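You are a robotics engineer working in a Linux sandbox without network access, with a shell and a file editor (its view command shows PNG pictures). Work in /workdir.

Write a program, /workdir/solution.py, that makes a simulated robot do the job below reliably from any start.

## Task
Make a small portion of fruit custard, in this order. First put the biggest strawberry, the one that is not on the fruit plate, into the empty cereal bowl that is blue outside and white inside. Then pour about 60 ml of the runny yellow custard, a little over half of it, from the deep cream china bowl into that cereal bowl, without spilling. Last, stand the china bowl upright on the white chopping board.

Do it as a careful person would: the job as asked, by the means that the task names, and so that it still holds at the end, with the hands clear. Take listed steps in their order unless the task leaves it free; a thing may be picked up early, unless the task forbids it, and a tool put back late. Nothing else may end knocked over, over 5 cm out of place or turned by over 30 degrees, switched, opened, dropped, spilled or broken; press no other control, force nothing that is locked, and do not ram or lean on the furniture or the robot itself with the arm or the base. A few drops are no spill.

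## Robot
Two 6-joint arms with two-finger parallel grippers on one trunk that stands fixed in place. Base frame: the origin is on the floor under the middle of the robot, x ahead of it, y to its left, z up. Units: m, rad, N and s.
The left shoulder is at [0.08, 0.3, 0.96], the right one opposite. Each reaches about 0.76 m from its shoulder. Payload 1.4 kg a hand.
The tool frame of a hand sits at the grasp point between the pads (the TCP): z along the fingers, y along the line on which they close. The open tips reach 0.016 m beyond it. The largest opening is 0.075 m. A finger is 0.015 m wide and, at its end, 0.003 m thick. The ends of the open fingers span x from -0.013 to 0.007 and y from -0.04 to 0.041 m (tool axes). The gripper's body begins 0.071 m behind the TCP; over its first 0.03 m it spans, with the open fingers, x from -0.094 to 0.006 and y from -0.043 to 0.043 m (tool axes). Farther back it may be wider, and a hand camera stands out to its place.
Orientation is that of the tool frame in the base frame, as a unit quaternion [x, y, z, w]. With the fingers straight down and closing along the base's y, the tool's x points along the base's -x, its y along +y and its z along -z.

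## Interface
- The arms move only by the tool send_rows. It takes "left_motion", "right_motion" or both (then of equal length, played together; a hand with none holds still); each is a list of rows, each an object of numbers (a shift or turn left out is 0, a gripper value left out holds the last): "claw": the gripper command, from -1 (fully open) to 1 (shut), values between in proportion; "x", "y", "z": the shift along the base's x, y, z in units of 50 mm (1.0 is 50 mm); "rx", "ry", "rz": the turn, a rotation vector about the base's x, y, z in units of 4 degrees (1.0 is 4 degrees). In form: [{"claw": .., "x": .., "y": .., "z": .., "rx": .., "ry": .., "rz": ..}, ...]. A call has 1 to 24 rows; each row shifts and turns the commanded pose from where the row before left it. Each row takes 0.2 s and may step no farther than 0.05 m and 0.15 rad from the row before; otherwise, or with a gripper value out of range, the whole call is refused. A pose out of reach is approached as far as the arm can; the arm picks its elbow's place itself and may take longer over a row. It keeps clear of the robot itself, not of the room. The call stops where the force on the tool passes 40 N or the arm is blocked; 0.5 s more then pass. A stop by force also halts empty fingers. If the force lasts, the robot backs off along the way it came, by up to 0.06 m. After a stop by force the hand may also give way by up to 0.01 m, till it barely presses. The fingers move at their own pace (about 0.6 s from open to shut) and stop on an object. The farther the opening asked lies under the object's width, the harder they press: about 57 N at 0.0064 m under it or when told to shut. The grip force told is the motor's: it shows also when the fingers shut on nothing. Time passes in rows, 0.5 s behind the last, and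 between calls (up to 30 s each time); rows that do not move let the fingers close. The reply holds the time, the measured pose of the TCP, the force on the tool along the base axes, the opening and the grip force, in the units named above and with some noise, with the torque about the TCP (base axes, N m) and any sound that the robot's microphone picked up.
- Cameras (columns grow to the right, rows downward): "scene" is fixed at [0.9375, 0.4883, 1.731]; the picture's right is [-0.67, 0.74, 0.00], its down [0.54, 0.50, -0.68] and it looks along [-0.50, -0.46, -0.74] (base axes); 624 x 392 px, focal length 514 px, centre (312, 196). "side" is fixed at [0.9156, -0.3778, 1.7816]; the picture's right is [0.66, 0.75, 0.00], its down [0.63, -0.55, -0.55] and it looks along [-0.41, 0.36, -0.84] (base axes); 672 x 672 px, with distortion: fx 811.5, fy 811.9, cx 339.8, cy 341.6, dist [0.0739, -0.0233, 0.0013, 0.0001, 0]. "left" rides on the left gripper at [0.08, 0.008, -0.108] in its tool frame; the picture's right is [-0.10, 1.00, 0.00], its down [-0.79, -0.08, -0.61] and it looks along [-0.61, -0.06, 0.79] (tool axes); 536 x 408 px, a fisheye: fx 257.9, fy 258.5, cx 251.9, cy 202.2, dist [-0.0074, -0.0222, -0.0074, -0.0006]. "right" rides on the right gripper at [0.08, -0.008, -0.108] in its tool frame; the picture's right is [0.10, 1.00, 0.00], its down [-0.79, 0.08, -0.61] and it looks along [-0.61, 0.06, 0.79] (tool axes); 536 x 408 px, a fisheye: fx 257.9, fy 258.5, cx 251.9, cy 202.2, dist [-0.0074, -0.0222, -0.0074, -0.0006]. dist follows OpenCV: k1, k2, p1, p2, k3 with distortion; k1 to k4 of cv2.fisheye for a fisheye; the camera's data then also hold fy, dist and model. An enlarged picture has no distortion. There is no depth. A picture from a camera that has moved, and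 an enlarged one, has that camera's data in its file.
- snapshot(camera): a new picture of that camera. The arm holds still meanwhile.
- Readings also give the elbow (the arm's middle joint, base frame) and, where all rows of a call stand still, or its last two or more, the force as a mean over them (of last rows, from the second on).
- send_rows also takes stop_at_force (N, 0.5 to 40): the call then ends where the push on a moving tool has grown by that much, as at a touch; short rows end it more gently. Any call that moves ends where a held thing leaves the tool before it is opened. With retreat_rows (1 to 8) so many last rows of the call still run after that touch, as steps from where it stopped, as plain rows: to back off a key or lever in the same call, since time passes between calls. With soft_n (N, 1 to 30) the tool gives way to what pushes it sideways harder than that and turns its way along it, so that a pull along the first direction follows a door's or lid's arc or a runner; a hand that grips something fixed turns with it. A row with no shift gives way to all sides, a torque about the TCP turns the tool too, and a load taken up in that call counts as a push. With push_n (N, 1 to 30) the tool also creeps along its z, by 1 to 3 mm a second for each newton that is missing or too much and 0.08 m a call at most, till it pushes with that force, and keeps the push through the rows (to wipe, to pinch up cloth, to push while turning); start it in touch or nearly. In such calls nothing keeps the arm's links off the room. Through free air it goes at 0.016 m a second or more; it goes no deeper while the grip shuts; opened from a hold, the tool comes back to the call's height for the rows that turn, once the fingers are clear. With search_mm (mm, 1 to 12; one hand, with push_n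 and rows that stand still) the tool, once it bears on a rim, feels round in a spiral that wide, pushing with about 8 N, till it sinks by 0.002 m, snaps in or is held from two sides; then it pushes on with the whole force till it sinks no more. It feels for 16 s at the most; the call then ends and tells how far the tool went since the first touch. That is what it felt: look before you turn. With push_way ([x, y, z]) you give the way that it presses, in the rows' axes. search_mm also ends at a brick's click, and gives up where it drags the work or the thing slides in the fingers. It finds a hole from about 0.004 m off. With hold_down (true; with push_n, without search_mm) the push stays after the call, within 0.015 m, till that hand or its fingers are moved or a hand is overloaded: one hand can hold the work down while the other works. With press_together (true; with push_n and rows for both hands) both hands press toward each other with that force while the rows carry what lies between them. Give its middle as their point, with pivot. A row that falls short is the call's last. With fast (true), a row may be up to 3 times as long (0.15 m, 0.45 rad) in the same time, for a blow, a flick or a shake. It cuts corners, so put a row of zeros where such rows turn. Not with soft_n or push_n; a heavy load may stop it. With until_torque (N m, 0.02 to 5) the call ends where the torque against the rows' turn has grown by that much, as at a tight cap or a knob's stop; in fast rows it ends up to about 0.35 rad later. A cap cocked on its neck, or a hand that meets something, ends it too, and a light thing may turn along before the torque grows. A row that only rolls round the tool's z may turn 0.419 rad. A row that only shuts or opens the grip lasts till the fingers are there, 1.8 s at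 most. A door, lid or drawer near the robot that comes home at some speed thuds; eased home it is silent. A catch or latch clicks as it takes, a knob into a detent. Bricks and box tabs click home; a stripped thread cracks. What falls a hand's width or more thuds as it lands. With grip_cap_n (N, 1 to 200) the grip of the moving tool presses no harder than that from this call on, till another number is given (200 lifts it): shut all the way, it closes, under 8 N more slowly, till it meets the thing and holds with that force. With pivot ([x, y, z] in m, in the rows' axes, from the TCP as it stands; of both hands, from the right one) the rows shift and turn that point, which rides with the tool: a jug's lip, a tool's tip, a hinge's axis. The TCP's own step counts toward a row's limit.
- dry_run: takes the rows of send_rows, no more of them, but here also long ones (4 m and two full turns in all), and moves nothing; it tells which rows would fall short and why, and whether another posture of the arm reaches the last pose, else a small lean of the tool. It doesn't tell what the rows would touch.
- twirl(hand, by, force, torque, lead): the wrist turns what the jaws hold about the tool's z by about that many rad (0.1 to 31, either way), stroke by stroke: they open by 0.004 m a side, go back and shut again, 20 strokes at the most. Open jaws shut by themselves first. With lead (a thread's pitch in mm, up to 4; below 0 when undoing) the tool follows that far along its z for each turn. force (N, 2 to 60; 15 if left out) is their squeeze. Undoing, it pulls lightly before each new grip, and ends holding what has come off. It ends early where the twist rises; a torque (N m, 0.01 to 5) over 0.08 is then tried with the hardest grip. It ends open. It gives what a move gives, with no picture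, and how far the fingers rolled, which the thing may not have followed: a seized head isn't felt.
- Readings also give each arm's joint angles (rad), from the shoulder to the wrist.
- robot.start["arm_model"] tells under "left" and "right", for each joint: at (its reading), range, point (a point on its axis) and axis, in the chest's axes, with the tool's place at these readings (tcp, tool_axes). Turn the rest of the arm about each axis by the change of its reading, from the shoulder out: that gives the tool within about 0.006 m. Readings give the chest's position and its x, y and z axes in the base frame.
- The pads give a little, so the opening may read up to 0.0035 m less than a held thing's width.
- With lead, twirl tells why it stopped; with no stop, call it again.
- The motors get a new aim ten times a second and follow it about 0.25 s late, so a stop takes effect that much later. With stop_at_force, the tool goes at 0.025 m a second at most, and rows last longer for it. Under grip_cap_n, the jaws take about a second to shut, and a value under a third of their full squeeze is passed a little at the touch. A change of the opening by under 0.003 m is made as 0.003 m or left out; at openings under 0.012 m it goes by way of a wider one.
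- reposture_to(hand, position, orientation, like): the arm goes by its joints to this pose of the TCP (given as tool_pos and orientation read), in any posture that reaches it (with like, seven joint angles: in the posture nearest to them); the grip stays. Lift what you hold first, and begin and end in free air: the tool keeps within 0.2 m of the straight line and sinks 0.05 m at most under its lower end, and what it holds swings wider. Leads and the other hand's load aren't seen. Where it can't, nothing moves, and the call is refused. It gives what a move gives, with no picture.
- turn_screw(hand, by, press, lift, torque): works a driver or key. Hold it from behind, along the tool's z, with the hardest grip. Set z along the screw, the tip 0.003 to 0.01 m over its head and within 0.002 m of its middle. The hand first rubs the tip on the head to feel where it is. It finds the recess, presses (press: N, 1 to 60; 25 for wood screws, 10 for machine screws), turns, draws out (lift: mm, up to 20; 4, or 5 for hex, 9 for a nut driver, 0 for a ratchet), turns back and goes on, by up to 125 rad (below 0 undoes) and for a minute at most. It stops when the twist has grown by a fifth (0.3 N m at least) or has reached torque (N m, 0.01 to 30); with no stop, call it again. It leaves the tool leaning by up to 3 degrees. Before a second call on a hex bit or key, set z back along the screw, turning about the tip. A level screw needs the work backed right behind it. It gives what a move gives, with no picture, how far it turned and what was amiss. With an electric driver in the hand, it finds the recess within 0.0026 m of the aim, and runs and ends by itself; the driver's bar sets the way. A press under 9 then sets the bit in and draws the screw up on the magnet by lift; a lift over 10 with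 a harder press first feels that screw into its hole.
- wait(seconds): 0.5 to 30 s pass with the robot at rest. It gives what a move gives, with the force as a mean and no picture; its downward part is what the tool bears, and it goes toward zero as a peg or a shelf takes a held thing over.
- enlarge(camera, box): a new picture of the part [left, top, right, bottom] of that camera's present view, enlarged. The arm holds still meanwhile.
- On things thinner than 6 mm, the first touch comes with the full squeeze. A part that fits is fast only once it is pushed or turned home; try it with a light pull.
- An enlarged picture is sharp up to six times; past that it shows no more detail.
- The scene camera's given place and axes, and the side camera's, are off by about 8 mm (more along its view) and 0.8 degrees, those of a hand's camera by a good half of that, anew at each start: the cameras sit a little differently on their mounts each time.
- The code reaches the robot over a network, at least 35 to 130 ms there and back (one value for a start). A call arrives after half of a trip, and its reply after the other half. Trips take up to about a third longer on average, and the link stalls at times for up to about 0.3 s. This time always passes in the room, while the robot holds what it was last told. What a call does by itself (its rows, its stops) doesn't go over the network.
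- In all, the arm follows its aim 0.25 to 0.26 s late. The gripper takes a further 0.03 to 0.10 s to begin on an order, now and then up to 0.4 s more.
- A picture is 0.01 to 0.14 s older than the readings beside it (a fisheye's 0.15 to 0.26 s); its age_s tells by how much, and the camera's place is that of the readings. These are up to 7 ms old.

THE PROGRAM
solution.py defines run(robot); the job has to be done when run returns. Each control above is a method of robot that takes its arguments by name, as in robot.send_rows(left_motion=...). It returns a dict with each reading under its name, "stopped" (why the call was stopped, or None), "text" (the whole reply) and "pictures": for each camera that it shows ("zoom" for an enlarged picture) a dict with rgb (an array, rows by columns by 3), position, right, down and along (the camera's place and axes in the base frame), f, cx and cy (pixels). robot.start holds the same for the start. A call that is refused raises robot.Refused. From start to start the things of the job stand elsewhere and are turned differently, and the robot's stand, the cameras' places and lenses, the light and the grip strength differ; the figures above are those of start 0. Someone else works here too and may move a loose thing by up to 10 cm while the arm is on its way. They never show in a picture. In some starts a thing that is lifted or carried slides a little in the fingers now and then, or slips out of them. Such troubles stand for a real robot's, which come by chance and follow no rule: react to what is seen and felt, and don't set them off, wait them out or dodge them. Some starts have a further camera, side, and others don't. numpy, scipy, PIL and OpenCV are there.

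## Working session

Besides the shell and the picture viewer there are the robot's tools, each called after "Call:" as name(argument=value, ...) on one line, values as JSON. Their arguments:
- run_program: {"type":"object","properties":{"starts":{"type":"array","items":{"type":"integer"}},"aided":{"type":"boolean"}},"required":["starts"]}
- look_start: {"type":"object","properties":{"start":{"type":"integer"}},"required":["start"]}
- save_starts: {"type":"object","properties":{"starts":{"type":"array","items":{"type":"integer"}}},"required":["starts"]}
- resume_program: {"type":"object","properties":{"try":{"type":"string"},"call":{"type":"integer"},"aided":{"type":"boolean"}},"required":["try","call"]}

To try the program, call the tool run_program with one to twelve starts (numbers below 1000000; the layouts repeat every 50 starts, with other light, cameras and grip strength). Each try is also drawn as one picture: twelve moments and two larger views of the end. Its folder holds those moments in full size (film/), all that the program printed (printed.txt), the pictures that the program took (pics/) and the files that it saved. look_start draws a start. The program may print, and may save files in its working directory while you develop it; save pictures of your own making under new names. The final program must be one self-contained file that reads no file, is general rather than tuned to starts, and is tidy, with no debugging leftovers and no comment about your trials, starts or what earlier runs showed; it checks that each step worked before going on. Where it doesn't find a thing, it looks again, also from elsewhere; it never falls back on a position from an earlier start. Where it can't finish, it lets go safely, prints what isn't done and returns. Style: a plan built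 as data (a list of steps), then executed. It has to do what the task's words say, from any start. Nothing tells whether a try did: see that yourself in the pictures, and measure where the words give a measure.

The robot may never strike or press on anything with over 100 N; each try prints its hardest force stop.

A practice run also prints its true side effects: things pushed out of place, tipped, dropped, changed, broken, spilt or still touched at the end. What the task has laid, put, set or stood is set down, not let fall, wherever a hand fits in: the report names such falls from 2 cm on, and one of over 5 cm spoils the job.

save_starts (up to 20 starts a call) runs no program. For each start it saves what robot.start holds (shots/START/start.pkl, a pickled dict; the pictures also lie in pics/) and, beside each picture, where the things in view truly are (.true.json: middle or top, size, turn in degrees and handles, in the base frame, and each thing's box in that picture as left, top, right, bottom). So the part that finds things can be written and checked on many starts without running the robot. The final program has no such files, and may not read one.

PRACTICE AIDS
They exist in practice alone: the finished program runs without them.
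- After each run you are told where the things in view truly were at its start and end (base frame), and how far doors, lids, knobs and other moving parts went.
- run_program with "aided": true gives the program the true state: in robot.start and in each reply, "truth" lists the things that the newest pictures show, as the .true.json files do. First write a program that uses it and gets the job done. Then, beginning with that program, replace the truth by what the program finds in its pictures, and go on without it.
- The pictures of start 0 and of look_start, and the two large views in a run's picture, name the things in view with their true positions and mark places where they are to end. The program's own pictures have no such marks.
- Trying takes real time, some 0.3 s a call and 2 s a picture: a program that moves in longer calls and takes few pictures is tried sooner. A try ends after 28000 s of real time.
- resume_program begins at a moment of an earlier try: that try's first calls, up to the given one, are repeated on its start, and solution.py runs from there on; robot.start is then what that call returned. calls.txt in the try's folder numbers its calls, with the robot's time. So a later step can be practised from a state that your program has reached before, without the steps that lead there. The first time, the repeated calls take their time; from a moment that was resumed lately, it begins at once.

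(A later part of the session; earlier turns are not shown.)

```bash
cd /workdir; cat src/c_arm.py src/d_poses.py
```

```text
# ---------------------------------------------------------------- arms

JOINTS = [0, 1, 3, 4, 5, 6]
FINGERS_DOWN = np.diag([-1.0, 1.0, -1.0])
FULL_OPENING = 0.075


class Arm:
    """The kinematics of one arm, for many postures at once."""

    def __init__(self, start, side):
        model, chest = start["arm_model"][side], np.array(start["chest position"])
        self.zero = np.array(model["at"])[JOINTS]
        self.pivots = np.array(model["point"])[JOINTS] + chest
        self.axles = unit(np.array(model["axis"])[JOINTS])
        self.tcp = np.array(model["tcp"]) + chest
        self.tool = Rotation.from_matrix(np.array(model["tool_axes"]).T).as_matrix()
        # A margin on every joint, and a wide one before the elbow stretches out.
        self.low, self.high = (np.array(model["range"])[JOINTS] + [0.08, -0.08]).T
        self.low[2] = 0.42

    def bearing(self, points):
        offset = np.asarray(points) - self.pivots[0]
        return np.arctan2(offset[..., 1], offset[..., 0])

    def chain(self, postures):
        """Tool positions and axes, with each joint's pivot and axle."""
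        turn, shift = np.tile(np.eye(3), (len(postures), 1, 1)), 0
        pivots, axles = [], []
        for pivot, axle, angles in zip(self.pivots, self.axles, (postures - self.zero).T):
            pivots.append(turn @ pivot + shift)
            axles.append(turn @ axle)
            turn = turn @ rot(angles[:, None] * axle)
            shift = pivots[-1] - turn @ pivot
        return turn @ self.tcp + shift, turn @ self.tool, np.stack(pivots, 1), np.stack(axles, 1)

    def poses(self, postures):
        return self.chain(postures)[:2]

    def solve(self, positions, axes):
        """Postures for tool poses, and which of the poses they reach."""
        postures = np.tile([0, 0.6, 1.2, 0.5, 1.57, 0], (len(positions), 1))
        postures[:, 0] = self.bearing(positions) * self.axles[0, 2]
        for _ in range(25):
            tcp, tool, pivots, axles = self.chain(postures)
            miss = np.hstack([positions - tcp, 0.2 * rotvec(axes @ tool.transpose(0, 2, 1))])
            slopes = np.concatenate([np.cross(axles, tcp[:, None] - pivots), 0.2 * axles], axis=2)
            step = np.linalg.solve(slopes @ slopes.transpose(0, 2, 1) + 1e-4 * np.eye(6),
                                   slopes @ miss[..., None])[..., 0]
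            step /= np.maximum(1, 2 * np.abs(step).max(axis=1, keepdims=True))
            postures = np.clip(postures + step, self.low, self.high)
        return postures, np.linalg.norm(miss, axis=1) < 0.001


def hand_skin(opening):
    """Points on the fingers, the gripper's body, the camera and the wrist, in the tool's frame."""
    z, share, side, outer = grid(np.linspace(0.007, -0.065, 10), [0, 0.5, 1], [-1, 1], [0, 1])
    slanted = np.interp(z, [-0.06, -0.04, 0.015], [-0.09, -0.05, -0.007])
    thickness = np.interp(z, [-0.05, -0.02, 0.015], [0.0235, 0.0095, 0.003])
    fingers = np.column_stack([0.007 + share * (slanted - 0.007), side * (opening / 2 + outer * thickness), z])
    body = np.column_stack(grid(np.linspace(-0.094, 0.006, 6), np.linspace(-0.048, 0.048, 9), [-0.07, -0.10]))
    camera = np.column_stack(grid([0.074, 0.100], [-0.02, 0, 0.02], [-0.105, -0.131]))
    boom = np.linspace([0, 0, -0.128], [0.075, 0, -0.114], 8)
    wrist = np.concatenate([circle(12) * 0.04 + [-0.044, 0, z] for z in (-0.13, -0.17, -0.21, -0.25)])
    return np.concatenate([fingers, body, camera, boom, wrist])


def placed(points, positions, axes):
    """Points of the tool's frame at each of the poses."""
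    return positions[:, None] + points @ axes.transpose(0, 2, 1)


class Hand:
    """One arm with its gripper and camera. Its pose is the readings put right by shift and lean."""

    def __init__(self, robot, side, readings):
        self.robot, self.side, self.readings = robot, side, readings
        self.arm = Arm(robot.start, side)
        self.shift, self.lean = np.zeros(3), np.eye(3)
        self.holds = None
        self.rest = self.solve(self.position[None] + [-0.03, 0, 0.125], self.axes[None])[0][0]
        self.camera = View(robot.start["pictures"][side])
        self.camera_offset = camera_offset(self.camera, self.position, self.axes)
        self.camera.position = self.axes.T @ (self.camera.position - self.position)
        self.camera.axes = self.axes.T @ self.camera.axes

    def reading(self, name):
        return self.readings[f"{self.side}_{name}"]

    @property
    def position(self):
        return self.reading("tool_pos") + self.shift

    @property
    def axes(self):
        return Rotation.from_quat(self.reading("orientation")).as_matrix() @ self.lean

    @property
    def posture(self):
        return np.array(self.reading("joint angles"))[JOINTS]

    def solve(self, positions, axes):
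        return self.arm.solve(positions - self.shift, axes @ self.lean.T)

    def send(self, rows, **options):
        for first in range(0, len(rows), 24):
            reply = self.robot.send_rows(**{f"{self.side}_motion": rows[first:first + 24]}, **options)
            self.readings.update(reply)
            if reply["stopped"]:
                raise Trouble(f"the {self.side} arm was stopped: {reply['stopped']}")

    def wait(self, seconds):
        self.readings.update(self.robot.wait(seconds=seconds))

    def follow(self, positions, axes):
        """Step from each pose to the next, beginning where the hand is."""
        steps = np.hstack([np.diff(positions, axis=0) / 0.05,
                           rotvec(axes[1:] @ axes[:-1].transpose(0, 2, 1)) / (4 * DEG)])
        self.send([dict(zip(("x", "y", "z", "rx", "ry", "rz"), step)) for step in steps.tolist()])

    def glide(self, position, axes=None, step=0.02, turn=0.08):
        """Go in a straight line, by at most step (m) and turn (rad) in a row."""
        shift = position - self.position
        swing = np.zeros(3) if axes is None else rotvec(axes @ self.axes.T)
        rows = int(max(np.linalg.norm(shift) / step, np.linalg.norm(swing) / turn)) + 1
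        share = np.linspace(0, 1, rows + 1)[:, None]
        self.follow(shift * share, rot(swing * share))

    def settle(self, position, axes, step=0.01, turn=0.05, tolerance=0.002):
        """Glide, then make up for what the soft joints leave undone."""
        for _ in range(5):
            self.glide(position, axes, step, turn)
            if (np.linalg.norm(position - self.position) < tolerance
                    and np.linalg.norm(rotvec(axes @ self.axes.T)) < 1.5 * DEG):
                return
        if np.linalg.norm(position - self.position) > 0.012:
            raise Trouble(f"the {self.side} hand does not get to its place")

    def swing(self, posture):
        """Go to a posture by the joints."""
        for _ in range(3):
            positions, axes = self.arm.poses(np.linspace(self.posture, posture, 30))
            longest = max(np.linalg.norm(np.diff(positions, axis=0), axis=1).max() / 0.035,
                          np.linalg.norm(rotvec(axes[1:] @ axes[:-1].transpose(0, 2, 1)), axis=1).max() / 0.12)
            self.follow(*self.arm.poses(np.linspace(self.posture, posture, int(longest * 29) + 2)))
            if np.abs(self.posture - posture).max() < 0.2:
                return
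        raise Trouble(f"the {self.side} arm does not get to its posture")

    def travel(self, position, axes):
        self.swing(self.solve(position[None], axes[None])[0][0])

    def rise(self, height=1.0):
        """Go straight up until all of the hand is at least that high."""
        lowest = placed(hand_skin(FULL_OPENING), self.position[None], self.axes[None])[..., 2].min()
        if lowest < height - 0.01:
            self.glide(self.position + UP * (height - lowest))

    def withdraw(self, aside=0.0):
        """Go to the resting posture in front of the counter, turned outward by aside (rad)."""
        self.rise()
        outward = np.sign(self.arm.pivots[0, 1]) * self.arm.axles[0, 2]
        self.swing(self.rest + np.eye(6)[0] * outward * aside)

    def touch_down(self, height):
        """Sink in short steps till the hand stays behind them, near the height where its load should land."""
        heights = [self.position[2]]
        while heights[-1] > height - 0.03 and len(heights) < 16:
            self.glide(self.position - UP * 0.005, step=0.003)
            heights.append(self.position[2])
            if len(heights) > 2 and heights[-3] - heights[-1] < 0.003 and heights[-1] < height + 0.025:
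                self.glide(self.position + UP * 0.004)
                return
        raise Trouble("nothing is there to stand on")

    def open(self, opening=FULL_OPENING):
        self.holds = None
        self.send([{"claw": 1 - 2 * opening / FULL_OPENING}])

    def shut(self, force):
        self.send([{"claw": 1.0}, {}, {}], grip_cap_n=force)

    def view_of(self, picture):
        view = View(picture)
        view.position = view.position + self.shift
        view.turn_about(self.position, self.axes @ self.lean @ self.axes.T)
        view.position = view.position + self.axes @ self.camera_offset
        return view

    def look(self):
        return self.view_of(self.robot.snapshot(camera=self.side)["pictures"][self.side])

    def look_closely(self, points):
        """An enlarged view of the given points."""
        pixels = self.camera.project((points - self.position) @ self.axes)
        return self.view_of(enlarged(self.robot, self.side, pixels, self.camera.size))

    def level_by(self, thing, height):
        """Take a thing that stands upright at a known height as plumb line and gauge; gives where it then is."""
        turn = turn_onto(thing.axis, UP)
        place = self.position + turn @ (thing.place - self.position)
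        self.lean = self.lean @ self.axes.T @ turn @ self.axes
        self.shift = self.shift + UP * (height - place[2])
        return at_height(place, height)

    def grip_on(self, bowl):
        """A bowl's pose in the tool's frame."""
        return Seen((bowl.place - self.position) @ self.axes, bowl.axis @ self.axes, bowl.support)


def enlarged(robot, camera, pixels, size):
    low = np.clip(pixels.min(axis=0), 0, size - 40)
    high = np.clip(pixels.max(axis=0), low + 40, size)
    return robot.enlarge(camera=camera, box=[int(v) for v in (*low, *high)])["pictures"]["zoom"]


# ---------------------------------------------------------------- choosing poses

BERRY_AHEAD = 0.004
BERRY_OPENING = 0.048
RIM_OPENING = 0.0375
BERRY_HOVER = 0.085
RIM_HOVERS = (0.08, 0.044)
CARRY_Z = CEREAL_Z + CHINA.height + 0.019
LANDING = 0.018
EASY_REACH = 0.65
MOST_DRAW = 0.038


def about_up(angles):
    return rot(np.multiply.outer(angles, UP))


def over(hand, positions, height):
    """Higher up and drawn back toward the shoulder, which keeps it in reach."""
    return positions + UP * height - 0.55 * height * heading(hand.arm.bearing(positions))


def choose(hand, stages, merit, skin, obstacles, what):
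    """Index of the best candidate whose poses are in reach and clear of the obstacles at every stage."""
    alive = np.arange(len(merit))
    room, elbow = np.full(len(merit), 0.018), np.full(len(merit), 0.9)
    for positions, axes in stages:
        postures, reached = hand.solve(positions[alive], axes[alive])
        alive, postures = alive[reached], postures[reached]
        points = placed(skin, positions[alive], axes[alive])
        gaps = [points[:, skin[:, 2] < -0.05, 2] - COUNTER_Z] + [shape.gap(points - at) for shape, at in obstacles]
        room[alive] = np.minimum(room[alive], np.hstack(gaps).min(axis=1))
        elbow[alive] = np.minimum(elbow[alive], postures[:, 2])
        alive = alive[room[alive] > 0.005]
        if not len(alive):
            raise Trouble(f"the {hand.side} hand cannot reach {what}")
    return alive[np.argmax((merit + 100 * room + 1.5 * elbow)[alive])]


def turning_cost(hand, axes):
    return 0.3 * np.linalg.norm(rotvec(axes @ hand.axes.T), axis=1)


def leaning_axes(hand, place, veer, pitch, roll):
    """Fingers down, then pitched away from the shoulder and rolled about themselves."""
    return about_up(hand.arm.bearing(place) + veer) @ rot(np.outer(pitch, [0, -1, 0])) @ FINGERS_DOWN @ about_up(roll)


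def berry_grip_pose(hand, berry, obstacles):
    veer, pitch, roll = grid(np.arange(-30, 31, 30) * DEG, np.arange(0, 51, 5) * DEG, np.arange(-90, 91, 10) * DEG)
    axes = leaning_axes(hand, berry, veer, pitch, roll)
    positions = berry - axes[:, :, 2] * BERRY_AHEAD
    merit = -1.5 * pitch - 0.3 * np.abs(veer) - 0.2 * np.abs(roll) - turning_cost(hand, axes)
    best = choose(hand, [(positions, axes), (positions + UP * BERRY_HOVER, axes)], merit, hand_skin(FULL_OPENING),
                  obstacles, "the strawberry")
    return positions[best], axes[best]


def berry_release_pose(hand, cereal, obstacles):
    """A pose that has the strawberry as low in the cereal bowl as the hand's size and reach allow."""
    pitch, roll, beyond, lift = grid(np.arange(34, 75, 4) * DEG, np.arange(-45, 46, 15) * DEG,
                                     np.arange(-0.04, 0.025, 0.008), [0.005, 0.010, 0.015, 0.022, 0.029, 0.036])
    axes = leaning_axes(hand, cereal, 0 * pitch, pitch, roll)
    berries = cereal + np.outer(beyond, heading(hand.arm.bearing(cereal))) + np.outer(CEREAL.floor + BERRY_RADIUS + lift, UP)
    positions = berries - axes[:, :, 2] * BERRY_AHEAD
    merit = (-50 * lift - 60 * np.maximum(lift - 0.015, 0) - 10 * np.abs(beyond) - 0.6 * np.abs(roll) - 0.5 * pitch
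             - 500 * np.maximum(BERRY_RADIUS + 0.004 - CEREAL.gap(berries - cereal), 0) - turning_cost(hand, axes))
    stages = [(over(hand, positions, height), axes) for height in (0, 0.03, CEREAL_Z + 0.065 - positions[:, 2:])]
    best = choose(hand, stages, merit, hand_skin(BERRY_OPENING), obstacles, "into the cereal bowl")
    return positions[best], axes[best]


def rim_pinch(radius, depth, wall_lean, slant):
    """A bowl in the tool's frame, pinched by its wall with the fingers slanting along the rim."""
    axes = rot([0, -wall_lean, 0]) @ rot([-slant, 0, 0]) @ np.array([[0, 1, 0], [1, 0, 0], [0, 0, -1.0]])
    return Seen(np.array([radius, 0, depth]) @ axes, UP @ axes, 1.0)


CHINA_PINCH = rim_pinch(0.049, 0.016, 19 * DEG, 56 * DEG)
CEREAL_PINCHES = [rim_pinch(0.070, 0.010, 16 * DEG, slant * DEG) for slant in range(44, 69, 4)]


def holding(grip, rims, frames):
    """Tool poses that put a held china bowl at rims, turned to frames (x from the fingers across the bowl)."""
    across = unit(grip.place - grip.axis * (grip.place @ grip.axis))
    axes = frames @ np.array([across, np.cross(grip.axis, across), grip.axis])
    return rims - axes @ grip.place, axes


def rim_grip_pose(hand, rim, pinches, obstacles, draw=0.0):
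    """A pose to pinch a bowl's wall from, with room to come down on it and to draw it nearer."""
    yaw, bearing = np.arange(10, 111, 4) * DEG, hand.arm.bearing(rim)
    positions, axes = map(np.concatenate, zip(*[holding(pinch, rim, about_up(bearing + yaw)) for pinch in pinches]))
    merit = -np.tile(np.abs(yaw - 60 * DEG), len(pinches)) - turning_cost(hand, axes)
    stages = [(over(hand, positions, height), axes) for height in (0, *RIM_HOVERS)]
    stages.append((positions - draw * heading(bearing), axes))
    best = choose(hand, stages, merit, hand_skin(RIM_OPENING), obstacles, "the bowl's rim")
    return positions[best], axes[best]


# How to pour: the point under the lip, the bowl's yaw, and the way of the lip in the bowl's frame.
Pour = namedtuple("Pour", "target yaw lip")


def pouring(hand, grip, pour, tilt):
    """Tool poses with the china bowl tilted about its lip, which comes forward and down before it drips."""
    frames = about_up(pour.yaw) @ rot(np.cross(UP, heading(pour.lip)) * np.asarray(tilt)[..., None])
    height = np.interp(tilt, [0, 22 * DEG, 50 * DEG], [CARRY_Z - CEREAL_Z, 0.050, 0.031])
    back = np.interp(tilt, [0, 16 * DEG], [0.02, 0])[..., None] * heading(hand.arm.bearing(pour.target))
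    lip = (frames @ heading(pour.lip)[..., None])[..., 0] * CHINA.radius
    return holding(grip, pour.target + np.multiply.outer(height, UP) - back - lip, frames)


def pour_plan(hand, grip, cereal):
    yaw, lip, nearer = grid(np.arange(32, 93, 6) * DEG, np.arange(5, 76, 10) * DEG, np.arange(0, 0.041, 0.008))
    bearing = hand.arm.bearing(cereal)
    targets = cereal - 0.012 * heading(bearing + yaw + lip) - np.outer(nearer, heading(bearing))
    pours = Pour(targets, bearing + yaw, lip)
    stages = [pouring(hand, grip, pours, tilt * DEG) for tilt in (16, 0, 35, 52)]
    merit = -0.5 * np.abs(lip - 45 * DEG) - 0.5 * np.abs(yaw - 62 * DEG) - 25 * nearer - turning_cost(hand, stages[1][1])
    best = choose(hand, stages, merit, hand_skin(0.005), [(CEREAL, cereal)], "over the cereal bowl")
    return Pour(*(values[best] for values in pours))


def board_margin(board, points):
    """How far inside the board's edges points lie."""
    local = (points - board.place) @ np.array([board.axis, np.cross(UP, board.axis)]).T
    return np.min(BOARD_SIZE / 2 - np.abs(local), axis=-1)


def china_stand_pose(hand, grip, board, cereal):
    along, across, yaw = grid(np.arange(-0.12, 0.121, 0.006), np.arange(-0.07, 0.071, 0.01), np.arange(36, 85, 12) * DEG)
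    rims = board.place + np.outer(along, board.axis) + np.outer(across, np.cross(UP, board.axis)) + UP * CHINA.height
    positions, axes = holding(grip, rims, about_up(hand.arm.bearing(rims) + yaw))
    merit = (40 * np.minimum(board_margin(board, rims), 0.08) - 0.3 * np.abs(yaw - 60 * DEG)
             - np.linalg.norm(positions - hand.position, axis=1) - turning_cost(hand, axes))
    stages = [(positions + UP * LANDING, axes), (over(hand, positions, CARRY_Z - rims[0, 2]), axes)]
    load = grip.place + CHINA.skin[::11] @ turn_onto(UP, grip.axis).T
    best = choose(hand, stages, merit, np.concatenate([hand_skin(RIM_OPENING), load]), [(CEREAL, cereal)], "the board")
    return positions[best], axes[best]


def viewing_posture(hand, place):
    """A posture that shows the camera place from above, with the hand well off to its own side of it."""
    skin = hand_skin(0)[::5]
    outward = np.sign(hand.arm.pivots[0, 1])
    sights = place + np.concatenate([circle(8) * 0.085, circle(8) * 0.06 + [0.03, -0.06 * outward, 0.07]])
    random = np.random.default_rng(0)
    postures = random.uniform(hand.arm.low, hand.arm.high, (20000, 6))
    for spread in (0.3, 0.2, 0.1, 0.05, 0.03):
        positions, axes = hand.arm.poses(postures)
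        points = placed(skin, positions, axes)
        local = (sights - positions[:, None]) @ axes - hand.camera.position
        x, y, z = np.moveaxis(unit(local) @ hand.camera.axes, -1, 0)
        hidden = np.maximum.reduce([y + 0.2 - 0.5 * np.abs(x), -0.62 - y, 0.68 - z, np.zeros_like(x)]).max(axis=1)
        intrusion = np.maximum.reduce([1.06 - points[..., 2], points[..., 0] - place[0] - 0.04, 0.22 - points[..., 0],
                                       0.09 - outward * (points[..., 1] - place[1])]).max(axis=1)
        eye = positions + axes @ hand.camera.position - place
        merit = (np.minimum(unit(eye)[:, 2], 0.85) - 2 * np.abs(np.linalg.norm(eye, axis=1) - 0.3) - 4 * hidden
                 - 20 * np.maximum(intrusion, 0) - 0.03 * np.linalg.norm(postures - hand.posture, axis=1))
        best = postures[np.argsort(-merit)[:40]]
        postures = np.clip(np.repeat(best, 100, axis=0) + random.normal(0, spread, (4000, 6)), hand.arm.low, hand.arm.high)
    return best[0]
```

```bash
cd /workdir; cat src/e_job.py src/z_debug.py; cat dev/sum.sh dev/build.sh
```

```text
# ---------------------------------------------------------------- the job

BERRY, CEREAL_BOWL, CHINA_BOWL, BOARD = "strawberry", "cereal bowl", "china bowl", "chopping board"
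FINDERS = {BERRY: (find_berry, BERRY_Z), CEREAL_BOWL: (find_cereal, CEREAL_Z),
           CHINA_BOWL: (find_china, CHINA_Z), BOARD: (find_board, BOARD_Z)}
SHAPES = {BERRY: BERRY_LUMP, CEREAL_BOWL: CEREAL, CHINA_BOWL: CHINA}
HELD_WIDTHS = {BERRY: (0.024, 0.046), CEREAL_BOWL: (0.002, 0.016), CHINA_BOWL: (0.002, 0.014)}
BERRY_GRIP_N = 4.0
RIM_GRIP_N = 60.0

# At TYPICAL_TILT the china bowl keeps TYPICAL_ML; more tilt lets out ML_PER_TILT.
TYPICAL_TILT, TYPICAL_ML = 36 * DEG, 65.0
ML_PER_TILT = 3.5 / DEG
MOST_TILT = 56 * DEG


def on_level(view, place, height):
    """Where the line of sight to place is at that height."""
    return view.position + (place - view.position) * (height - view.position[2]) / (place[2] - view.position[2])


class Job:
    """What is known about the kitchen, and the actions and checks that the plan is made of."""

    def __init__(self, robot):
        self.robot = robot
        readings = dict(robot.start)
        self.left, self.right = (Hand(robot, side, readings) for side in ("left", "right"))
        self.fixed_cameras = [name for name in robot.start["pictures"] if name not in ("left", "right")]
        self.seen = {}
        self.watched = None
        self.taken_from = None
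        self.drawn = False
        self.grip = None
        self.grip_width = None
        self.pour = None
        self.tilt = 0.0
        self.filling = None
        self.custard = FILLING_ML

    # Looking about

    def fixed_views(self):
        return [View(self.robot.snapshot(camera=name)["pictures"][name]) for name in self.fixed_cameras]

    def outlooks(self):
        """Ever more thorough looks: as things are, with the free hands out of the way, and through those hands."""
        yield self.fixed_views()
        free = [hand for hand in (self.left, self.right) if not hand.holds]
        self.watched = None
        for hand in free:
            hand.withdraw(aside=0.7)
        yield self.fixed_views()
        for hand in free:
            for place in ([0.55, 0.0, COUNTER_Z], [0.55, 0.9 * hand.arm.pivots[0, 1], COUNTER_Z]):
                hand.swing(viewing_posture(hand, np.array(place)))
                view = hand.look()
                hand.withdraw()
                yield [view]

    def find(self, name, view, near=None):
        return find_china(view, near, self.custard) if name == CHINA_BOWL else FINDERS[name][0](view, near)

    def note(self, name, views):
        """Note where the views show a thing, if they do."""
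        finds = [seen._replace(place=on_level(view, seen.place, FINDERS[name][1]))
                 for view in views if (seen := self.find(name, view))]
        if finds:
            best = max(finds, key=lambda seen: seen.support)
            agreeing = [seen.place for seen in finds if flat_distance(seen.place, best.place) < 0.05]
            self.seen[name] = best._replace(place=np.mean(agreeing, axis=0))
        return bool(finds)

    def locate(self, *names):
        for views in self.outlooks():
            names = [name for name in names if not self.note(name, views)]
            if not names:
                return
        raise Trouble(f"the {names[0]} is nowhere to be seen")

    def obstacles(self, *names):
        return [(SHAPES[name], self.seen[name].place) for name in names]

    def look_at(self, hand, name):
        """Measure a thing against a hand; gives how far it is from where it was thought to be."""
        before = self.seen[name].place
        seen = self.find(name, hand.look(), before)
        if seen is None:
            return None
        self.seen[name] = Seen(hand.level_by(seen, before[2]), UP, seen.support)
        return flat_distance(self.seen[name].place, before)

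    def close_in(self, name, plan, waypoints):
        """Bring the right hand to the pose that plan gives for a thing, looking again from each waypoint."""
        hand, stage = self.right, 0
        position, axes = plan(self.seen[name].place)
        hand.rise()
        hand.travel(waypoints(position)[0], axes)
        for _ in range(8):
            hand.settle(waypoints(position)[stage], axes, tolerance=0.004)
            moved = self.look_at(hand, name)
            if moved is None or moved > (0.012 if stage else 0.02):
                if stage:
                    hand.glide(waypoints(position)[0])
                elif moved is None:
                    self.locate(name)
                stage = 0
                position, axes = plan(self.seen[name].place)
                hand.travel(waypoints(position)[0], axes)
                continue
            position, axes = plan(self.seen[name].place)
            stage += 1
            if stage == len(waypoints(position)):
                hand.settle(waypoints(position)[-1], axes, tolerance=0.003)
                hand.settle(position, axes, step=0.008)
                return position, axes
        raise Trouble(f"the {name} does not stay where it is seen")

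    def watch(self, place):
        if self.watched is None or flat_distance(place, self.watched) > 0.035:
            self.left.rise()
            self.left.shut(10)
            self.left.swing(viewing_posture(self.left, place))
            self.watched = place

    def watch_cereal(self):
        """A close view of the cereal bowl from the left hand, with the bowl as that view shows it."""
        for _ in range(4):
            self.watch(self.seen[CEREAL_BOWL].place)
            if self.look_at(self.left, CEREAL_BOWL) is None:
                self.locate(CEREAL_BOWL)
            elif flat_distance(self.seen[CEREAL_BOWL].place, self.watched) <= 0.035:
                place = self.seen[CEREAL_BOWL].place
                view = self.left.look_closely(place + circle(16) * 0.09)
                cereal = fit_cereal(view, Seen(place, UP, 0), (0.005, 0.003, 0.002, 0.001))
                if cereal.support > 0.55:
                    return view, cereal
        raise Trouble("the left hand gets no view of the cereal bowl")

    def still_holds(self, name):
        low, high = HELD_WIDTHS[name]
        if self.right.holds == name and not low < self.right.reading("width") < high:
            self.right.holds = None
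        return self.right.holds == name

    def must_hold(self, name):
        if not self.still_holds(name):
            raise Trouble(f"the {name} is not in the fingers")

    def take_hold(self, name, force):
        self.taken_from = self.seen[name].place, self.right.position, self.right.axes
        self.right.shut(force)
        self.right.holds = name
        self.must_hold(name)

    # The strawberry

    def survey(self):
        self.locate(BERRY, CEREAL_BOWL, CHINA_BOWL, BOARD)

    def has_seen_all(self):
        return len(self.seen) == len(FINDERS)

    def cereal_beyond_reach(self):
        return flat_distance(self.seen[CEREAL_BOWL].place, self.right.arm.pivots[0]) - EASY_REACH

    def draw_cereal_nearer(self):
        """Where the cereal bowl stands at the end of the arm's reach, draw it a little nearer by its rim."""
        if self.drawn or self.cereal_beyond_reach() < 0:
            return
        hand, obstacles = self.right, self.obstacles(BERRY, CHINA_BOWL)
        hand.open(RIM_OPENING)
        position, axes = self.close_in(
            CEREAL_BOWL, lambda place: rim_grip_pose(hand, place, CEREAL_PINCHES, obstacles, MOST_DRAW),
            lambda at: [over(hand, at, height) for height in RIM_HOVERS])
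        self.take_hold(CEREAL_BOWL, RIM_GRIP_N)
        self.drawn = True
        draw = -min(self.cereal_beyond_reach() + 0.02, MOST_DRAW) * heading(hand.arm.bearing(self.seen[CEREAL_BOWL].place))
        hand.settle(position + draw, axes, step=0.004, tolerance=0.004)
        self.let_go()

    def take_berry(self):
        if self.still_holds(BERRY):
            return
        hand = self.right
        if self.taken_from:
            hand.withdraw()
            self.locate(BERRY, CEREAL_BOWL, CHINA_BOWL)
        obstacles = self.obstacles(CEREAL_BOWL, CHINA_BOWL)
        hand.open()
        position, _ = self.close_in(BERRY, lambda place: berry_grip_pose(hand, place, obstacles),
                                    lambda at: [at + UP * BERRY_HOVER, at + UP * 0.04])
        self.take_hold(BERRY, BERRY_GRIP_N)
        hand.glide(position + UP * BERRY_HOVER, step=0.012)
        self.must_hold(BERRY)

    def lay_berry(self):
        hand = self.right

        def waypoints(at):
            return [over(hand, at, CEREAL_Z + 0.065 - at[2])]

        position, axes = self.close_in(
            CEREAL_BOWL, lambda place: berry_release_pose(hand, place, self.obstacles(CEREAL_BOWL, CHINA_BOWL)), waypoints)
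        self.must_hold(BERRY)
        hand.open(min(hand.reading("width") + 0.014, BERRY_OPENING + 0.004))
        hand.glide(position + UP * 0.012)
        hand.glide(waypoints(position)[0], axes, step=0.012)

    def berry_is_in(self):
        if self.still_holds(BERRY):
            return False
        self.right.withdraw()
        return berry_in(*self.watch_cereal())

    # The custard

    def has_slid(self):
        """The fingers close a little whenever the china bowl's wall slides between them."""
        self.must_hold(CHINA_BOWL)
        return abs(self.right.reading("width") - self.grip_width) > 0.00025

    def held_china(self):
        return Seen(self.right.position + self.right.axes @ self.grip.place, self.right.axes @ self.grip.axis, 1.0)

    def take_china(self):
        if self.still_holds(CHINA_BOWL):
            return
        hand = self.right
        hand.withdraw()
        self.locate(CHINA_BOWL)
        hand.open(RIM_OPENING)
        position, axes = self.close_in(
            CHINA_BOWL, lambda place: rim_grip_pose(hand, place, [CHINA_PINCH], self.obstacles(CEREAL_BOWL)),
            lambda at: [over(hand, at, height) for height in RIM_HOVERS])
        self.take_hold(CHINA_BOWL, RIM_GRIP_N)
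        self.grip, self.tilt = CHINA_PINCH, 0.0
        hand.glide(over(hand, position, 0.04), axes, step=0.005)
        hand.settle(over(hand, position, CARRY_Z - CHINA_Z), axes, tolerance=0.005)
        self.must_hold(CHINA_BOWL)

    def watch_china(self):
        """A close view of the held china bowl from the left hand, with the bowl as that view shows it."""
        place = self.held_china().place
        view = self.left.look_closely(place + circle(16) * 0.085)
        china = self.find(CHINA_BOWL, view, place)
        if china is None:
            raise Trouble("the left hand does not see the china bowl")
        return view, china

    def aim(self):
        """Bring the upright china bowl to its pouring place, by what the left hand sees of both bowls."""
        hand = self.right
        self.watch_cereal()
        for _ in range(6):
            cereal = self.seen[CEREAL_BOWL].place
            self.pour = pour_plan(hand, self.grip, cereal)
            hand.settle(*pouring(hand, self.grip, self.pour, 0.0), step=0.012, turn=0.04, tolerance=0.003)
            self.must_hold(CHINA_BOWL)
            self.watch_cereal()
            held, china = self.held_china(), self.watch_china()[1]
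            miss = china.place - held.place - (self.seen[CEREAL_BOWL].place - cereal)
            offset = at_height(held.place - china.place, 0)
            self.left.shift = self.left.shift + offset
            self.seen[CEREAL_BOWL] = Seen(self.seen[CEREAL_BOWL].place + offset, UP, 1.0)
            self.grip = hand.grip_on(china._replace(place=china.place + offset))
            self.grip_width = hand.reading("width")
            if np.linalg.norm(miss) < 0.006 and angle_between(china.axis, UP) < 3 * DEG:
                return
        raise Trouble("the china bowl does not get over the cereal bowl")

    def tip(self, tilt, pace):
        """Tilt the china bowl about its lip by pace (rad) in a row, making up piece by piece for the arm's lag."""
        hand = self.right
        for end in np.linspace(self.tilt, tilt, int(abs(tilt - self.tilt) / (5 * pace)) + 2)[1:]:
            if end > self.tilt and self.has_slid():
                return
            tilts = np.linspace(self.tilt, end, int(abs(end - self.tilt) / pace) + 2)
            positions, axes = pouring(hand, self.grip, self.pour, tilts)
            self.tilt = end
            hand.follow(positions + np.outer(np.linspace(0, 0.7, len(tilts)), positions[0] - hand.position), axes)

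    def gauge(self):
        """Read how much the upright china bowl holds, once the custard lies still."""
        readings = []
        while len(readings) < 2 or abs(readings[-1] - readings[-2]) > 2:
            self.right.wait(1.5)
            view, china = self.watch_china()
            readings.append(custard_in(view, CHINA, china, UP))
            if readings[-1] is None or len(readings) > 5:
                raise Trouble("the custard's level cannot be read")
        self.custard = np.mean(readings[-2:])
        self.filling = self.filling or self.custard

    def poured(self):
        return self.filling - self.custard if self.filling else 0.0

    def pour_once(self, tilt):
        """Tilt the china bowl that far till it stops running, and bring it upright again.

        Gives the tilt that was reached, or None where the bowl slid in the fingers.
        """
        hand = self.right
        self.tip(20 * DEG, 2 * DEG)
        self.tip(tilt, 0.8 * DEG)
        if not self.has_slid():
            hand.glide(*pouring(hand, self.grip, self.pour, tilt), step=0.003, turn=0.8 * DEG)
        for _ in range(3):
            if not self.has_slid():
                hand.wait(0.7)
        reached = angle_between(self.held_china().axis, UP)
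        self.tip(max(self.tilt - 12 * DEG, 0), 2.5 * DEG)
        hand.wait(1.5)
        self.level_china()
        return None if self.has_slid() else reached

    def pour_portion(self):
        """Pour in ever smaller helpings, reading the level after each."""
        self.level_china()
        tilt = None
        for _ in range(7):
            self.aim()
            self.gauge()
            missing = PORTION_ML - self.poured()
            if missing < 3:
                return
            if tilt is None:
                tilt = TYPICAL_TILT + (TYPICAL_ML - self.custard) / ML_PER_TILT
            helping = missing if missing < 10 else 0.8 * missing
            tilt = self.pour_once(min(tilt + helping / ML_PER_TILT, MOST_TILT))
        raise Trouble("the custard does not run out")

    def level_china(self):
        if self.tilt:
            self.tip(0.0, 2.5 * DEG)

    def portion_is_in(self):
        if abs(self.poured() - PORTION_ML) > 12:
            return False
        view, cereal = self.watch_cereal()
        return custard_in(view, CEREAL, cereal, cereal.axis) is not None

    # The china bowl's last place

    def stand_china(self):
        hand = self.right
        self.level_china()
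        self.left.withdraw(aside=0.5)
        self.watched = None
        self.locate(BOARD)
        self.carry_to(*china_stand_pose(hand, self.grip, self.seen[BOARD], self.seen[CEREAL_BOWL].place))
        self.let_go()

    def carry_to(self, position, axes):
        """Carry what the right hand holds over the bowls to that pose, and lower it till it stands."""
        hand = self.right
        hand.settle(over(hand, position, CARRY_Z - self.grip_height(position, axes)), axes, step=0.014, turn=0.04, tolerance=0.008)
        hand.glide(over(hand, position, 0.04), axes, step=0.008)
        hand.settle(position + UP * LANDING, axes, step=0.005, tolerance=0.004)
        hand.touch_down(position[2])
        self.seen[CHINA_BOWL] = self.held_china()

    def grip_height(self, position, axes):
        return (position + axes @ self.grip.place)[2]

    def let_go(self):
        hand = self.right
        position, axes = hand.position, hand.axes
        hand.open(hand.reading("width") + 0.03)
        hand.settle(over(hand, position, 0.04), axes, step=0.006, tolerance=0.008)
        hand.glide(over(hand, position, 0.085))

    def china_is_on_board(self):
        if self.still_holds(CHINA_BOWL):
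            return False
        self.right.withdraw(aside=0.5)
        for views in self.outlooks():
            for view in views:
                china = self.find(CHINA_BOWL, view, self.seen[CHINA_BOWL].place)
                board = china and find_board(view, self.seen[BOARD].place)
                if board:
                    return board_margin(board, on_level(view, china.place, BOARD_Z + CHINA.height)) > 0.028
        return False

    # Ending

    def clear_hands(self):
        """Put back whatever is still held, and take both hands away from the counter."""
        hand = self.right
        if hand.holds and self.still_holds(hand.holds):
            place, position, axes = self.taken_from
            if hand.holds == CHINA_BOWL:
                self.level_china()
                self.carry_to(*holding(self.grip, place, about_up(np.arctan2(*(place - position)[1::-1]))))
            elif hand.holds == BERRY:
                hand.rise()
                hand.travel(position + UP * BERRY_HOVER, axes)
                hand.settle(position, axes)
            self.let_go()
        for hand in (self.right, self.left):
            hand.withdraw()

    def hands_are_clear(self):
        return all(not hand.holds and np.abs(hand.posture - hand.rest).max() < 0.25 for hand in (self.left, self.right))


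Step = namedtuple("Step", "aim actions check tries")
PLAN = [
    Step("find the things", [Job.survey], Job.has_seen_all, 2),
    Step("put the strawberry into the cereal bowl", [Job.draw_cereal_nearer, Job.take_berry, Job.lay_berry], Job.berry_is_in, 5),
    Step("pour 60 ml of custard into the cereal bowl", [Job.take_china, Job.pour_portion], Job.portion_is_in, 3),
    Step("stand the china bowl on the chopping board", [Job.take_china, Job.stand_china], Job.china_is_on_board, 3),
]
ENDING = Step("clear the hands", [Job.clear_hands], Job.hands_are_clear, 3)


def attempt(job, step, action):
    """Run an action or a check; None where it meets trouble."""
    try:
        return action(job) is not False
    except (Trouble, job.robot.Refused) as trouble:
        print(f"Trouble while trying to {step.aim}: {trouble}.")
        return False


def carry_out(job, step):
    """Do a step till its check holds or its tries are used up."""
    for _ in range(step.tries):
        for action in step.actions:
            if not attempt(job, step, action):
                break
        if attempt(job, step, lambda job: bool(step.check(job))):
            return True
    return False


def run(robot):
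    job = Job(robot)
    undone = list(PLAN)
    while undone and carry_out(job, undone[0]):
        undone.pop(0)
    if not carry_out(job, ENDING):
        undone.append(ENDING)
    for step in undone:
        print(f"Not done: {step.aim}.")
    if not undone:
        print(f"Done, with about {job.poured():.0f} ml of custard poured.")


# ---------------------------------------------------------------- DEV ONLY
import pickle, time, traceback
np.set_printoptions(suppress=True, linewidth=200, precision=3)
_LOG = open('log.txt', 'w'); _REC = []; _S = {}
def _log(*a): print('%6.1f' % _S.get('t', 0), *a, file=_LOG, flush=True)
def _mm(v): return '[' + ' '.join('%.1f' % (1000 * x) for x in v) + ']'
def _truth(key):
    for t in _S.get('truth') or []:
        if key in t['name'] and 'centre' in t and 'size' in t: return np.array(t['centre']), t.get('tilt')
    return None, None
class _Spy:
    def __init__(s, r): s.r = r; s.start = r.start; s.Refused = r.Refused; s.n = 0; _S['truth'] = r.start.get('truth')
    def __getattr__(s, name):
        def call(**k):
            r = getattr(s.r, name)(**k); s.n += 1
            _S['t'] = r.get('time_s', _S.get('t', 0)); _S['n'] = s.n
            if r.get('truth'): _S['truth'] = r['truth']
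            w = r.get('right_width')
            if w is not None:
                if 0.00025 < abs(w - _S.get('w', w)) and max(w, _S['w']) < 0.045: _log('   WIDTH call', s.n, name, _S['w'], '->', w, r['right_tool_pos'])
                _S['w'] = w
            for key in ('big straw', 'cereal bowl', 'china', 'board'):
                t = _truth(key)[0]; o = _S.setdefault('pos', {}).get(key)
                if t is not None:
                    if o is not None and np.linalg.norm(t - o) > 0.004 and not (key in ('big straw', 'china') and (w or _S.get('w', 1)) < 0.045 and max(t[2], o[2]) > 0.93): _log('   MOVED', key, _mm(t - o), 'call', s.n, name, 'hand', r.get('right_tool_pos'))
                    _S['pos'][key] = t
            if name == 'send_rows':
                odd = [l for l in r['text'].split('\n') if not l.startswith(('time_s', 'left_', 'right_', 'chest', 'right joints allow', 'left joints allow'))]
                if odd or r['stopped']: _log('   ! call', s.n, r['stopped'], odd)
            for cam, p in r.get('pictures', {}).items(): p['tag'] = '%03d_%s' % (s.n, k.get('camera'))
            return r
        return call
_vinit = View.__init__
def _vi(s, p): _vinit(s, p); s.pic = p
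View.__init__ = _vi
def _wrapfind(name, key=None, dz=0):
    f = globals()[name]
    def g(view, *a, **k):
        _S['depth'] = _S.get('depth', 0) + 1
        r = f(view, *a, **k); _S['depth'] -= 1
        if _S['depth'] == 0:
            txt = r
            if isinstance(r, Seen):
                txt = '%s tilt %.1f sup %.2f' % (_mm(r.place), angle_between(r.axis, UP) / DEG, r.support); t, tl = _truth(key)
                if t is not None: txt += ' err %s truetilt %s' % (_mm(r.place - t - UP * dz), tl)
            _log('    ', name, view.pic.get('tag'), txt)
            pic = {k2: v for k2, v in view.pic.items() if k2 != 'rgb'}; pic.update(position=view.position, right=view.axes[:, 0], down=view.axes[:, 1], along=view.axes[:, 2])
            _S.setdefault('ims', {}).setdefault(pic.get('tag'), cv2.imencode('.png', view.pic['rgb'])[1])
            cl = lambda x: tuple(x) if isinstance(x, Seen) else ('CEREAL' if x is CEREAL else 'CHINA' if x is CHINA else x)
            _REC.append(dict(f=name, pic=pic, args=[cl(x) for x in a], out=cl(r), truth=_truth(key) if key else None))
        return r
    globals()[name] = g
for _a in (('find_berry', 'big straw'), ('find_cereal', 'cereal bowl', 0.034), ('find_china', 'china', 0.025), ('find_board', 'board', 0.006), ('fit_china', 'china', 0.025), ('fit_cereal', 'cereal bowl', 0.034), ('custard_in',), ('berry_in',)): _wrapfind(*_a)
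for _k, (_f, _h) in list(FINDERS.items()): FINDERS[_k] = (globals()[_f.__name__], _h)
def _wrapm(cls, name, after):
    f = getattr(cls, name)
    def g(s, *a, **k):
        n = _S.get('n', 0)
        try: r = f(s, *a, **k)
        except Exception as e: _log('  X', name, repr(e)); raise
        _log(' ', name, '(calls %d-%d)' % (n + 1, _S.get('n', 0)), after(s, r, *a)); return r
    setattr(cls, name, g); return g
def _tt(key): t, tl = _truth(key); return '' if t is None else ' TRUE %s %s tilt %s' % (key, _mm(t), tl)
_wrapm(Hand, 'settle', lambda s, r, p, A, *a: '%s to %s miss %s %s elbow %.2f' % (s.side, _mm(p), _mm(s.position - p), (rotvec(s.axes @ A.T) / DEG).round(1), s.posture[2]))
_wrapm(Hand, 'swing', lambda s, r, q: '%s at %s dq %s' % (s.side, _mm(s.position), (s.posture - q).round(2)))
_wrapm(Hand, 'shut', lambda s, r, f: '%s at %s width %.4f force %.1f' % (s.side, _mm(s.position), s.reading('width'), s.reading('gripper_force')) + _tt('big straw') + _tt('china'))
_wrapm(Hand, 'touch_down', lambda s, r, h: 'z-h %.1f' % (1000 * (s.position[2] - h)) + _tt('china'))
_wrapm(Hand, 'level_by', lambda s, r, *a: '%s lean %s shift %s' % (s.side, (rotvec(s.lean) / DEG).round(1), _mm(s.shift)))
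_open = Hand.open
def _op(s, *a): _log('  before open', _mm(s.position), 'w %.4f' % s.reading('width'), _tt('big straw'), _tt('china'), _tt('cereal bowl')); _open(s, *a)
Hand.open = _op
_wrapm(Job, 'tip', lambda s, r, t, p: 'to %.1f read %.1f' % (t / DEG, angle_between(s.held_china().axis, UP) / DEG) + _tt('china'))
_wrapm(Job, 'gauge', lambda s, r: 'CUSTARD %.1f POURED %.1f' % (s.custard, s.poured()))
_wrapm(Job, 'aim', lambda s, r: 'grip %s %s target %s yaw %.0f lip %.0f lean %s' % (_mm(s.grip.place), s.grip.axis, _mm(s.pour.target), (s.pour.yaw - s.right.arm.bearing(s.pour.target)) / DEG, s.pour.lip / DEG, (rotvec(s.right.lean) / DEG).round(1)) + _tt('cereal bowl'))
def _wrapplan(name):
    f = globals()[name]
    def g(hand, *a):
        p, A = f(hand, *a); _log('   ', name, _mm(p), 'pitch %.0f roll %.0f' % (angle_between(A[:, 2], -UP) / DEG, np.arcsin(A[2, 1]) / DEG), 'rel', _mm(p - a[0]) if isinstance(a[0], np.ndarray) else ''); return p, A
    globals()[name] = g
for _a in ('berry_grip_pose', 'berry_release_pose', 'rim_grip_pose', 'china_stand_pose'): _wrapplan(_a)
_co = carry_out
def carry_out(job, step):
    _log('STEP', step.aim, 'call', _S.get('n', 0)); r = _co(job, step); _log('STEP result', r); return r
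_run = run
def run(robot):
    t = time.process_time()
    try: _run(_Spy(robot))
    except Exception: _log(traceback.format_exc()); raise
    finally:
        _log('cpu %.0f' % (time.process_time() - t)); pickle.dump((_REC, _S.get('ims')), open('rec.pkl', 'wb'))
#!/bin/sh
# sum.sh RUN : short summary of logs
for d in /workdir/runs/$1*; do echo "== $(basename $d)"; grep -E "WIDTH|MOVED|CUSTARD|  X |  ! |touch_down|Traceback|Error|result False" $d/log.txt | grep -v "WIDTH.*0.0[0-9]* -> 0.0[1-4]\|WIDTH.* 0.0[1-4][0-9]* -> 0.00" | sed 's/(calls [0-9-]*)//;s/  */ /g' | cut -c1-${2:-130}; done
#!/bin/sh
# build.sh [dev]: assemble solution.py
cd /workdir
cat src/[a-y]_*.py > solution.py
[ "$1" = dev ] && cat src/z_debug.py >> solution.py
python -c "import ast;ast.parse(open('solution.py').read())" && wc -l solution.py
```

```bash
cd /workdir; dev/sum.sh 016 170; ls runs; cat runs/016_start6/printed.txt; cat runs/016_start11/printed.txt
```

```text
== 016_start11
 20.1 MOVED cereal bowl [-26.0 -13.0 1.0] call 15 send_rows hand [0.6981, -0.0683, 0.9576]
 21.2 MOVED cereal bowl [-5.0 -4.0 -1.0] call 16 send_rows hand [0.6925, -0.0711, 0.9574]
 47.9 MOVED big straw [-1.0 -5.0 0.0] call 37 send_rows hand [0.4589, -0.0029, 0.9208]
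 63.6 MOVED big straw [0.0 -2.0 -23.0] call 49 send_rows hand [0.7016, -0.0015, 0.9549]
 108.7 WIDTH call 79 send_rows 0.0065 -> 0.0059 [0.6679, -0.1212, 1.0297]
 118.3 gauge CUSTARD 110.5 POURED 0.0
 129.4 WIDTH call 99 send_rows 0.0059 -> 0.0054 [0.6815, -0.1116, 1.0516]
 131.0 WIDTH call 100 send_rows 0.0054 -> 0.0051 [0.6786, -0.1195, 1.0586]
 138.4 X aim Trouble('the right hand cannot reach over the cereal bowl')
 138.4 X aim Trouble('the right hand cannot reach over the cereal bowl')
 138.4 X aim Trouble('the right hand cannot reach over the cereal bowl')
 138.4 STEP result False
 152.8 touch_down z-h 16.2 TRUE china [621.0 -218.0 944.0] tilt 2
== 016_start2
 18.0 MOVED cereal bowl [-26.0 -10.0 1.0] call 13 send_rows hand [0.6719, -0.1058, 0.9838]
 19.2 MOVED cereal bowl [-5.0 -2.0 0.0] call 14 send_rows hand [0.6667, -0.1069, 0.9838]
 67.0 MOVED big straw [6.0 -4.0 -2.0] call 51 send_rows hand [0.6961, -0.0255, 0.9543]
 122.8 gauge CUSTARD 110.4 POURED 0.0
 156.6 gauge CUSTARD 55.0 POURED 55.4
 191.8 gauge CUSTARD 46.7 POURED 63.6
 212.8 touch_down z-h -1.3 TRUE china [596.0 137.0 938.0] tilt 1
== 016_start26
 19.6 MOVED cereal bowl [-4.0 -2.0 4.0] call 18 send_rows hand [0.6581, -0.0597, 0.9436]
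 21.9 MOVED cereal bowl [-28.0 -17.0 0.0] call 19 send_rows hand [0.6272, -0.0748, 0.9442]
 26.5 MOVED cereal bowl [2.0 2.0 4.0] call 23 send_rows hand [0.6241, -0.0728, 0.9488]
 27.5 MOVED cereal bowl [4.0 4.0 -8.0] call 24 send_rows hand [0.6341, -0.0667, 0.9713]
 69.4 MOVED big straw [0.0 2.0 -18.0] call 57 send_rows hand [0.6745, -0.0034, 0.9373]
 129.2 gauge CUSTARD 109.8 POURED 0.0
 161.3 gauge CUSTARD 63.0 POURED 46.9
 197.6 gauge CUSTARD 49.7 POURED 60.1
 218.4 touch_down z-h -0.2 TRUE china [547.0 177.0 939.0] tilt 2
 258.8 WIDTH call 218 send_rows 0.0071 -> 0.0044 [0.5303, 0.093, 1.0295]
 259.8 ! call 219 None ['left hand out of reach, approached as far as the arm can: row 2 (row 2: joint 4 at its end (1 is at the shoulder); short by 0.007 m and 0.0 rad)'
 271.8 touch_down z-h 3.6 TRUE china [571.0 203.0 940.0] tilt 6
 286.4 ! call 240 None ['left hand out of reach, approached as far as the arm can: row 2 (row 2: joint 4 at its end (1 is at the shoulder); short by 0.006 m and 0.0 rad)'
== 016_start5
 33.4 MOVED big straw [8.0 2.0 -5.0] call 23 send_rows hand [0.5992, -0.0835, 0.9467]
 87.0 gauge CUSTARD 110.8 POURED 0.0
 120.5 gauge CUSTARD 59.5 POURED 51.3
 155.1 gauge CUSTARD 47.5 POURED 63.2
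 177.8 touch_down z-h 2.3 TRUE china [550.0 168.0 938.0] tilt 2
== 016_start6
 23.3 MOVED big straw [2.0 -5.0 0.0] call 20 send_rows hand [0.4596, 0.0111, 0.9157]
 38.5 MOVED big straw [-22.0 -19.0 -18.0] call 32 send_rows hand [0.6874, -0.0356, 0.9321]
 99.9 gauge CUSTARD 106.9 POURED 0.0
 132.9 gauge CUSTARD 53.8 POURED 53.0
 153.6 WIDTH call 124 send_rows 0.0068 -> 0.0065 [0.6733, -0.1383, 1.0468]
 167.7 gauge CUSTARD 44.1 POURED 62.8
 175.9 STEP result False
 180.3 WIDTH call 151 send_rows 0.0065 -> 0.0061 [0.5184, -0.2992, 1.0326]
 189.0 touch_down z-h 14.8 TRUE china [583.0 -256.0 946.0] tilt 4
== 016_start7
 37.4 MOVED big straw [-54.0 -16.0 -21.0] call 29 send_rows hand [0.6305, -0.0448, 0.9292]
 38.2 MOVED big straw [0.0 8.0 -2.0] call 30 send_rows hand [0.6307, -0.0444, 0.9338]
 95.8 gauge CUSTARD 107.6 POURED 0.0
 133.0 gauge CUSTARD 56.1 POURED 51.5
 171.4 gauge CUSTARD 45.3 POURED 62.3
 194.2 touch_down z-h 0.0 TRUE china [506.0 164.0 939.0] tilt 3
003_start0
004_start0
005_start0
006_start0
007_start0
008_start1
009_start1
009_start3
009_start4
010_start3
011_start3
012_start3
013_start4
014_start4
015_start1
015_start3
015_start4
016_start11
016_start2
016_start26
016_start5
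016_start6
016_start7
Trouble while trying to stand the china bowl on the chopping board: the right hand cannot reach the board.
Trouble while trying to stand the china bowl on the chopping board: the right hand cannot reach the board.
Trouble while trying to stand the china bowl on the chopping board: the right hand cannot reach the board.
Not done: stand the china bowl on the chopping board.
Trouble while trying to pour 60 ml of custard into the cereal bowl: the right hand cannot reach over the cereal bowl.
Trouble while trying to pour 60 ml of custard into the cereal bowl: the right hand cannot reach over the cereal bowl.
Trouble while trying to pour 60 ml of custard into the cereal bowl: the right hand cannot reach over the cereal bowl.
Not done: pour 60 ml of custard into the cereal bowl.
Not done: stand the china bowl on the chopping board.
```

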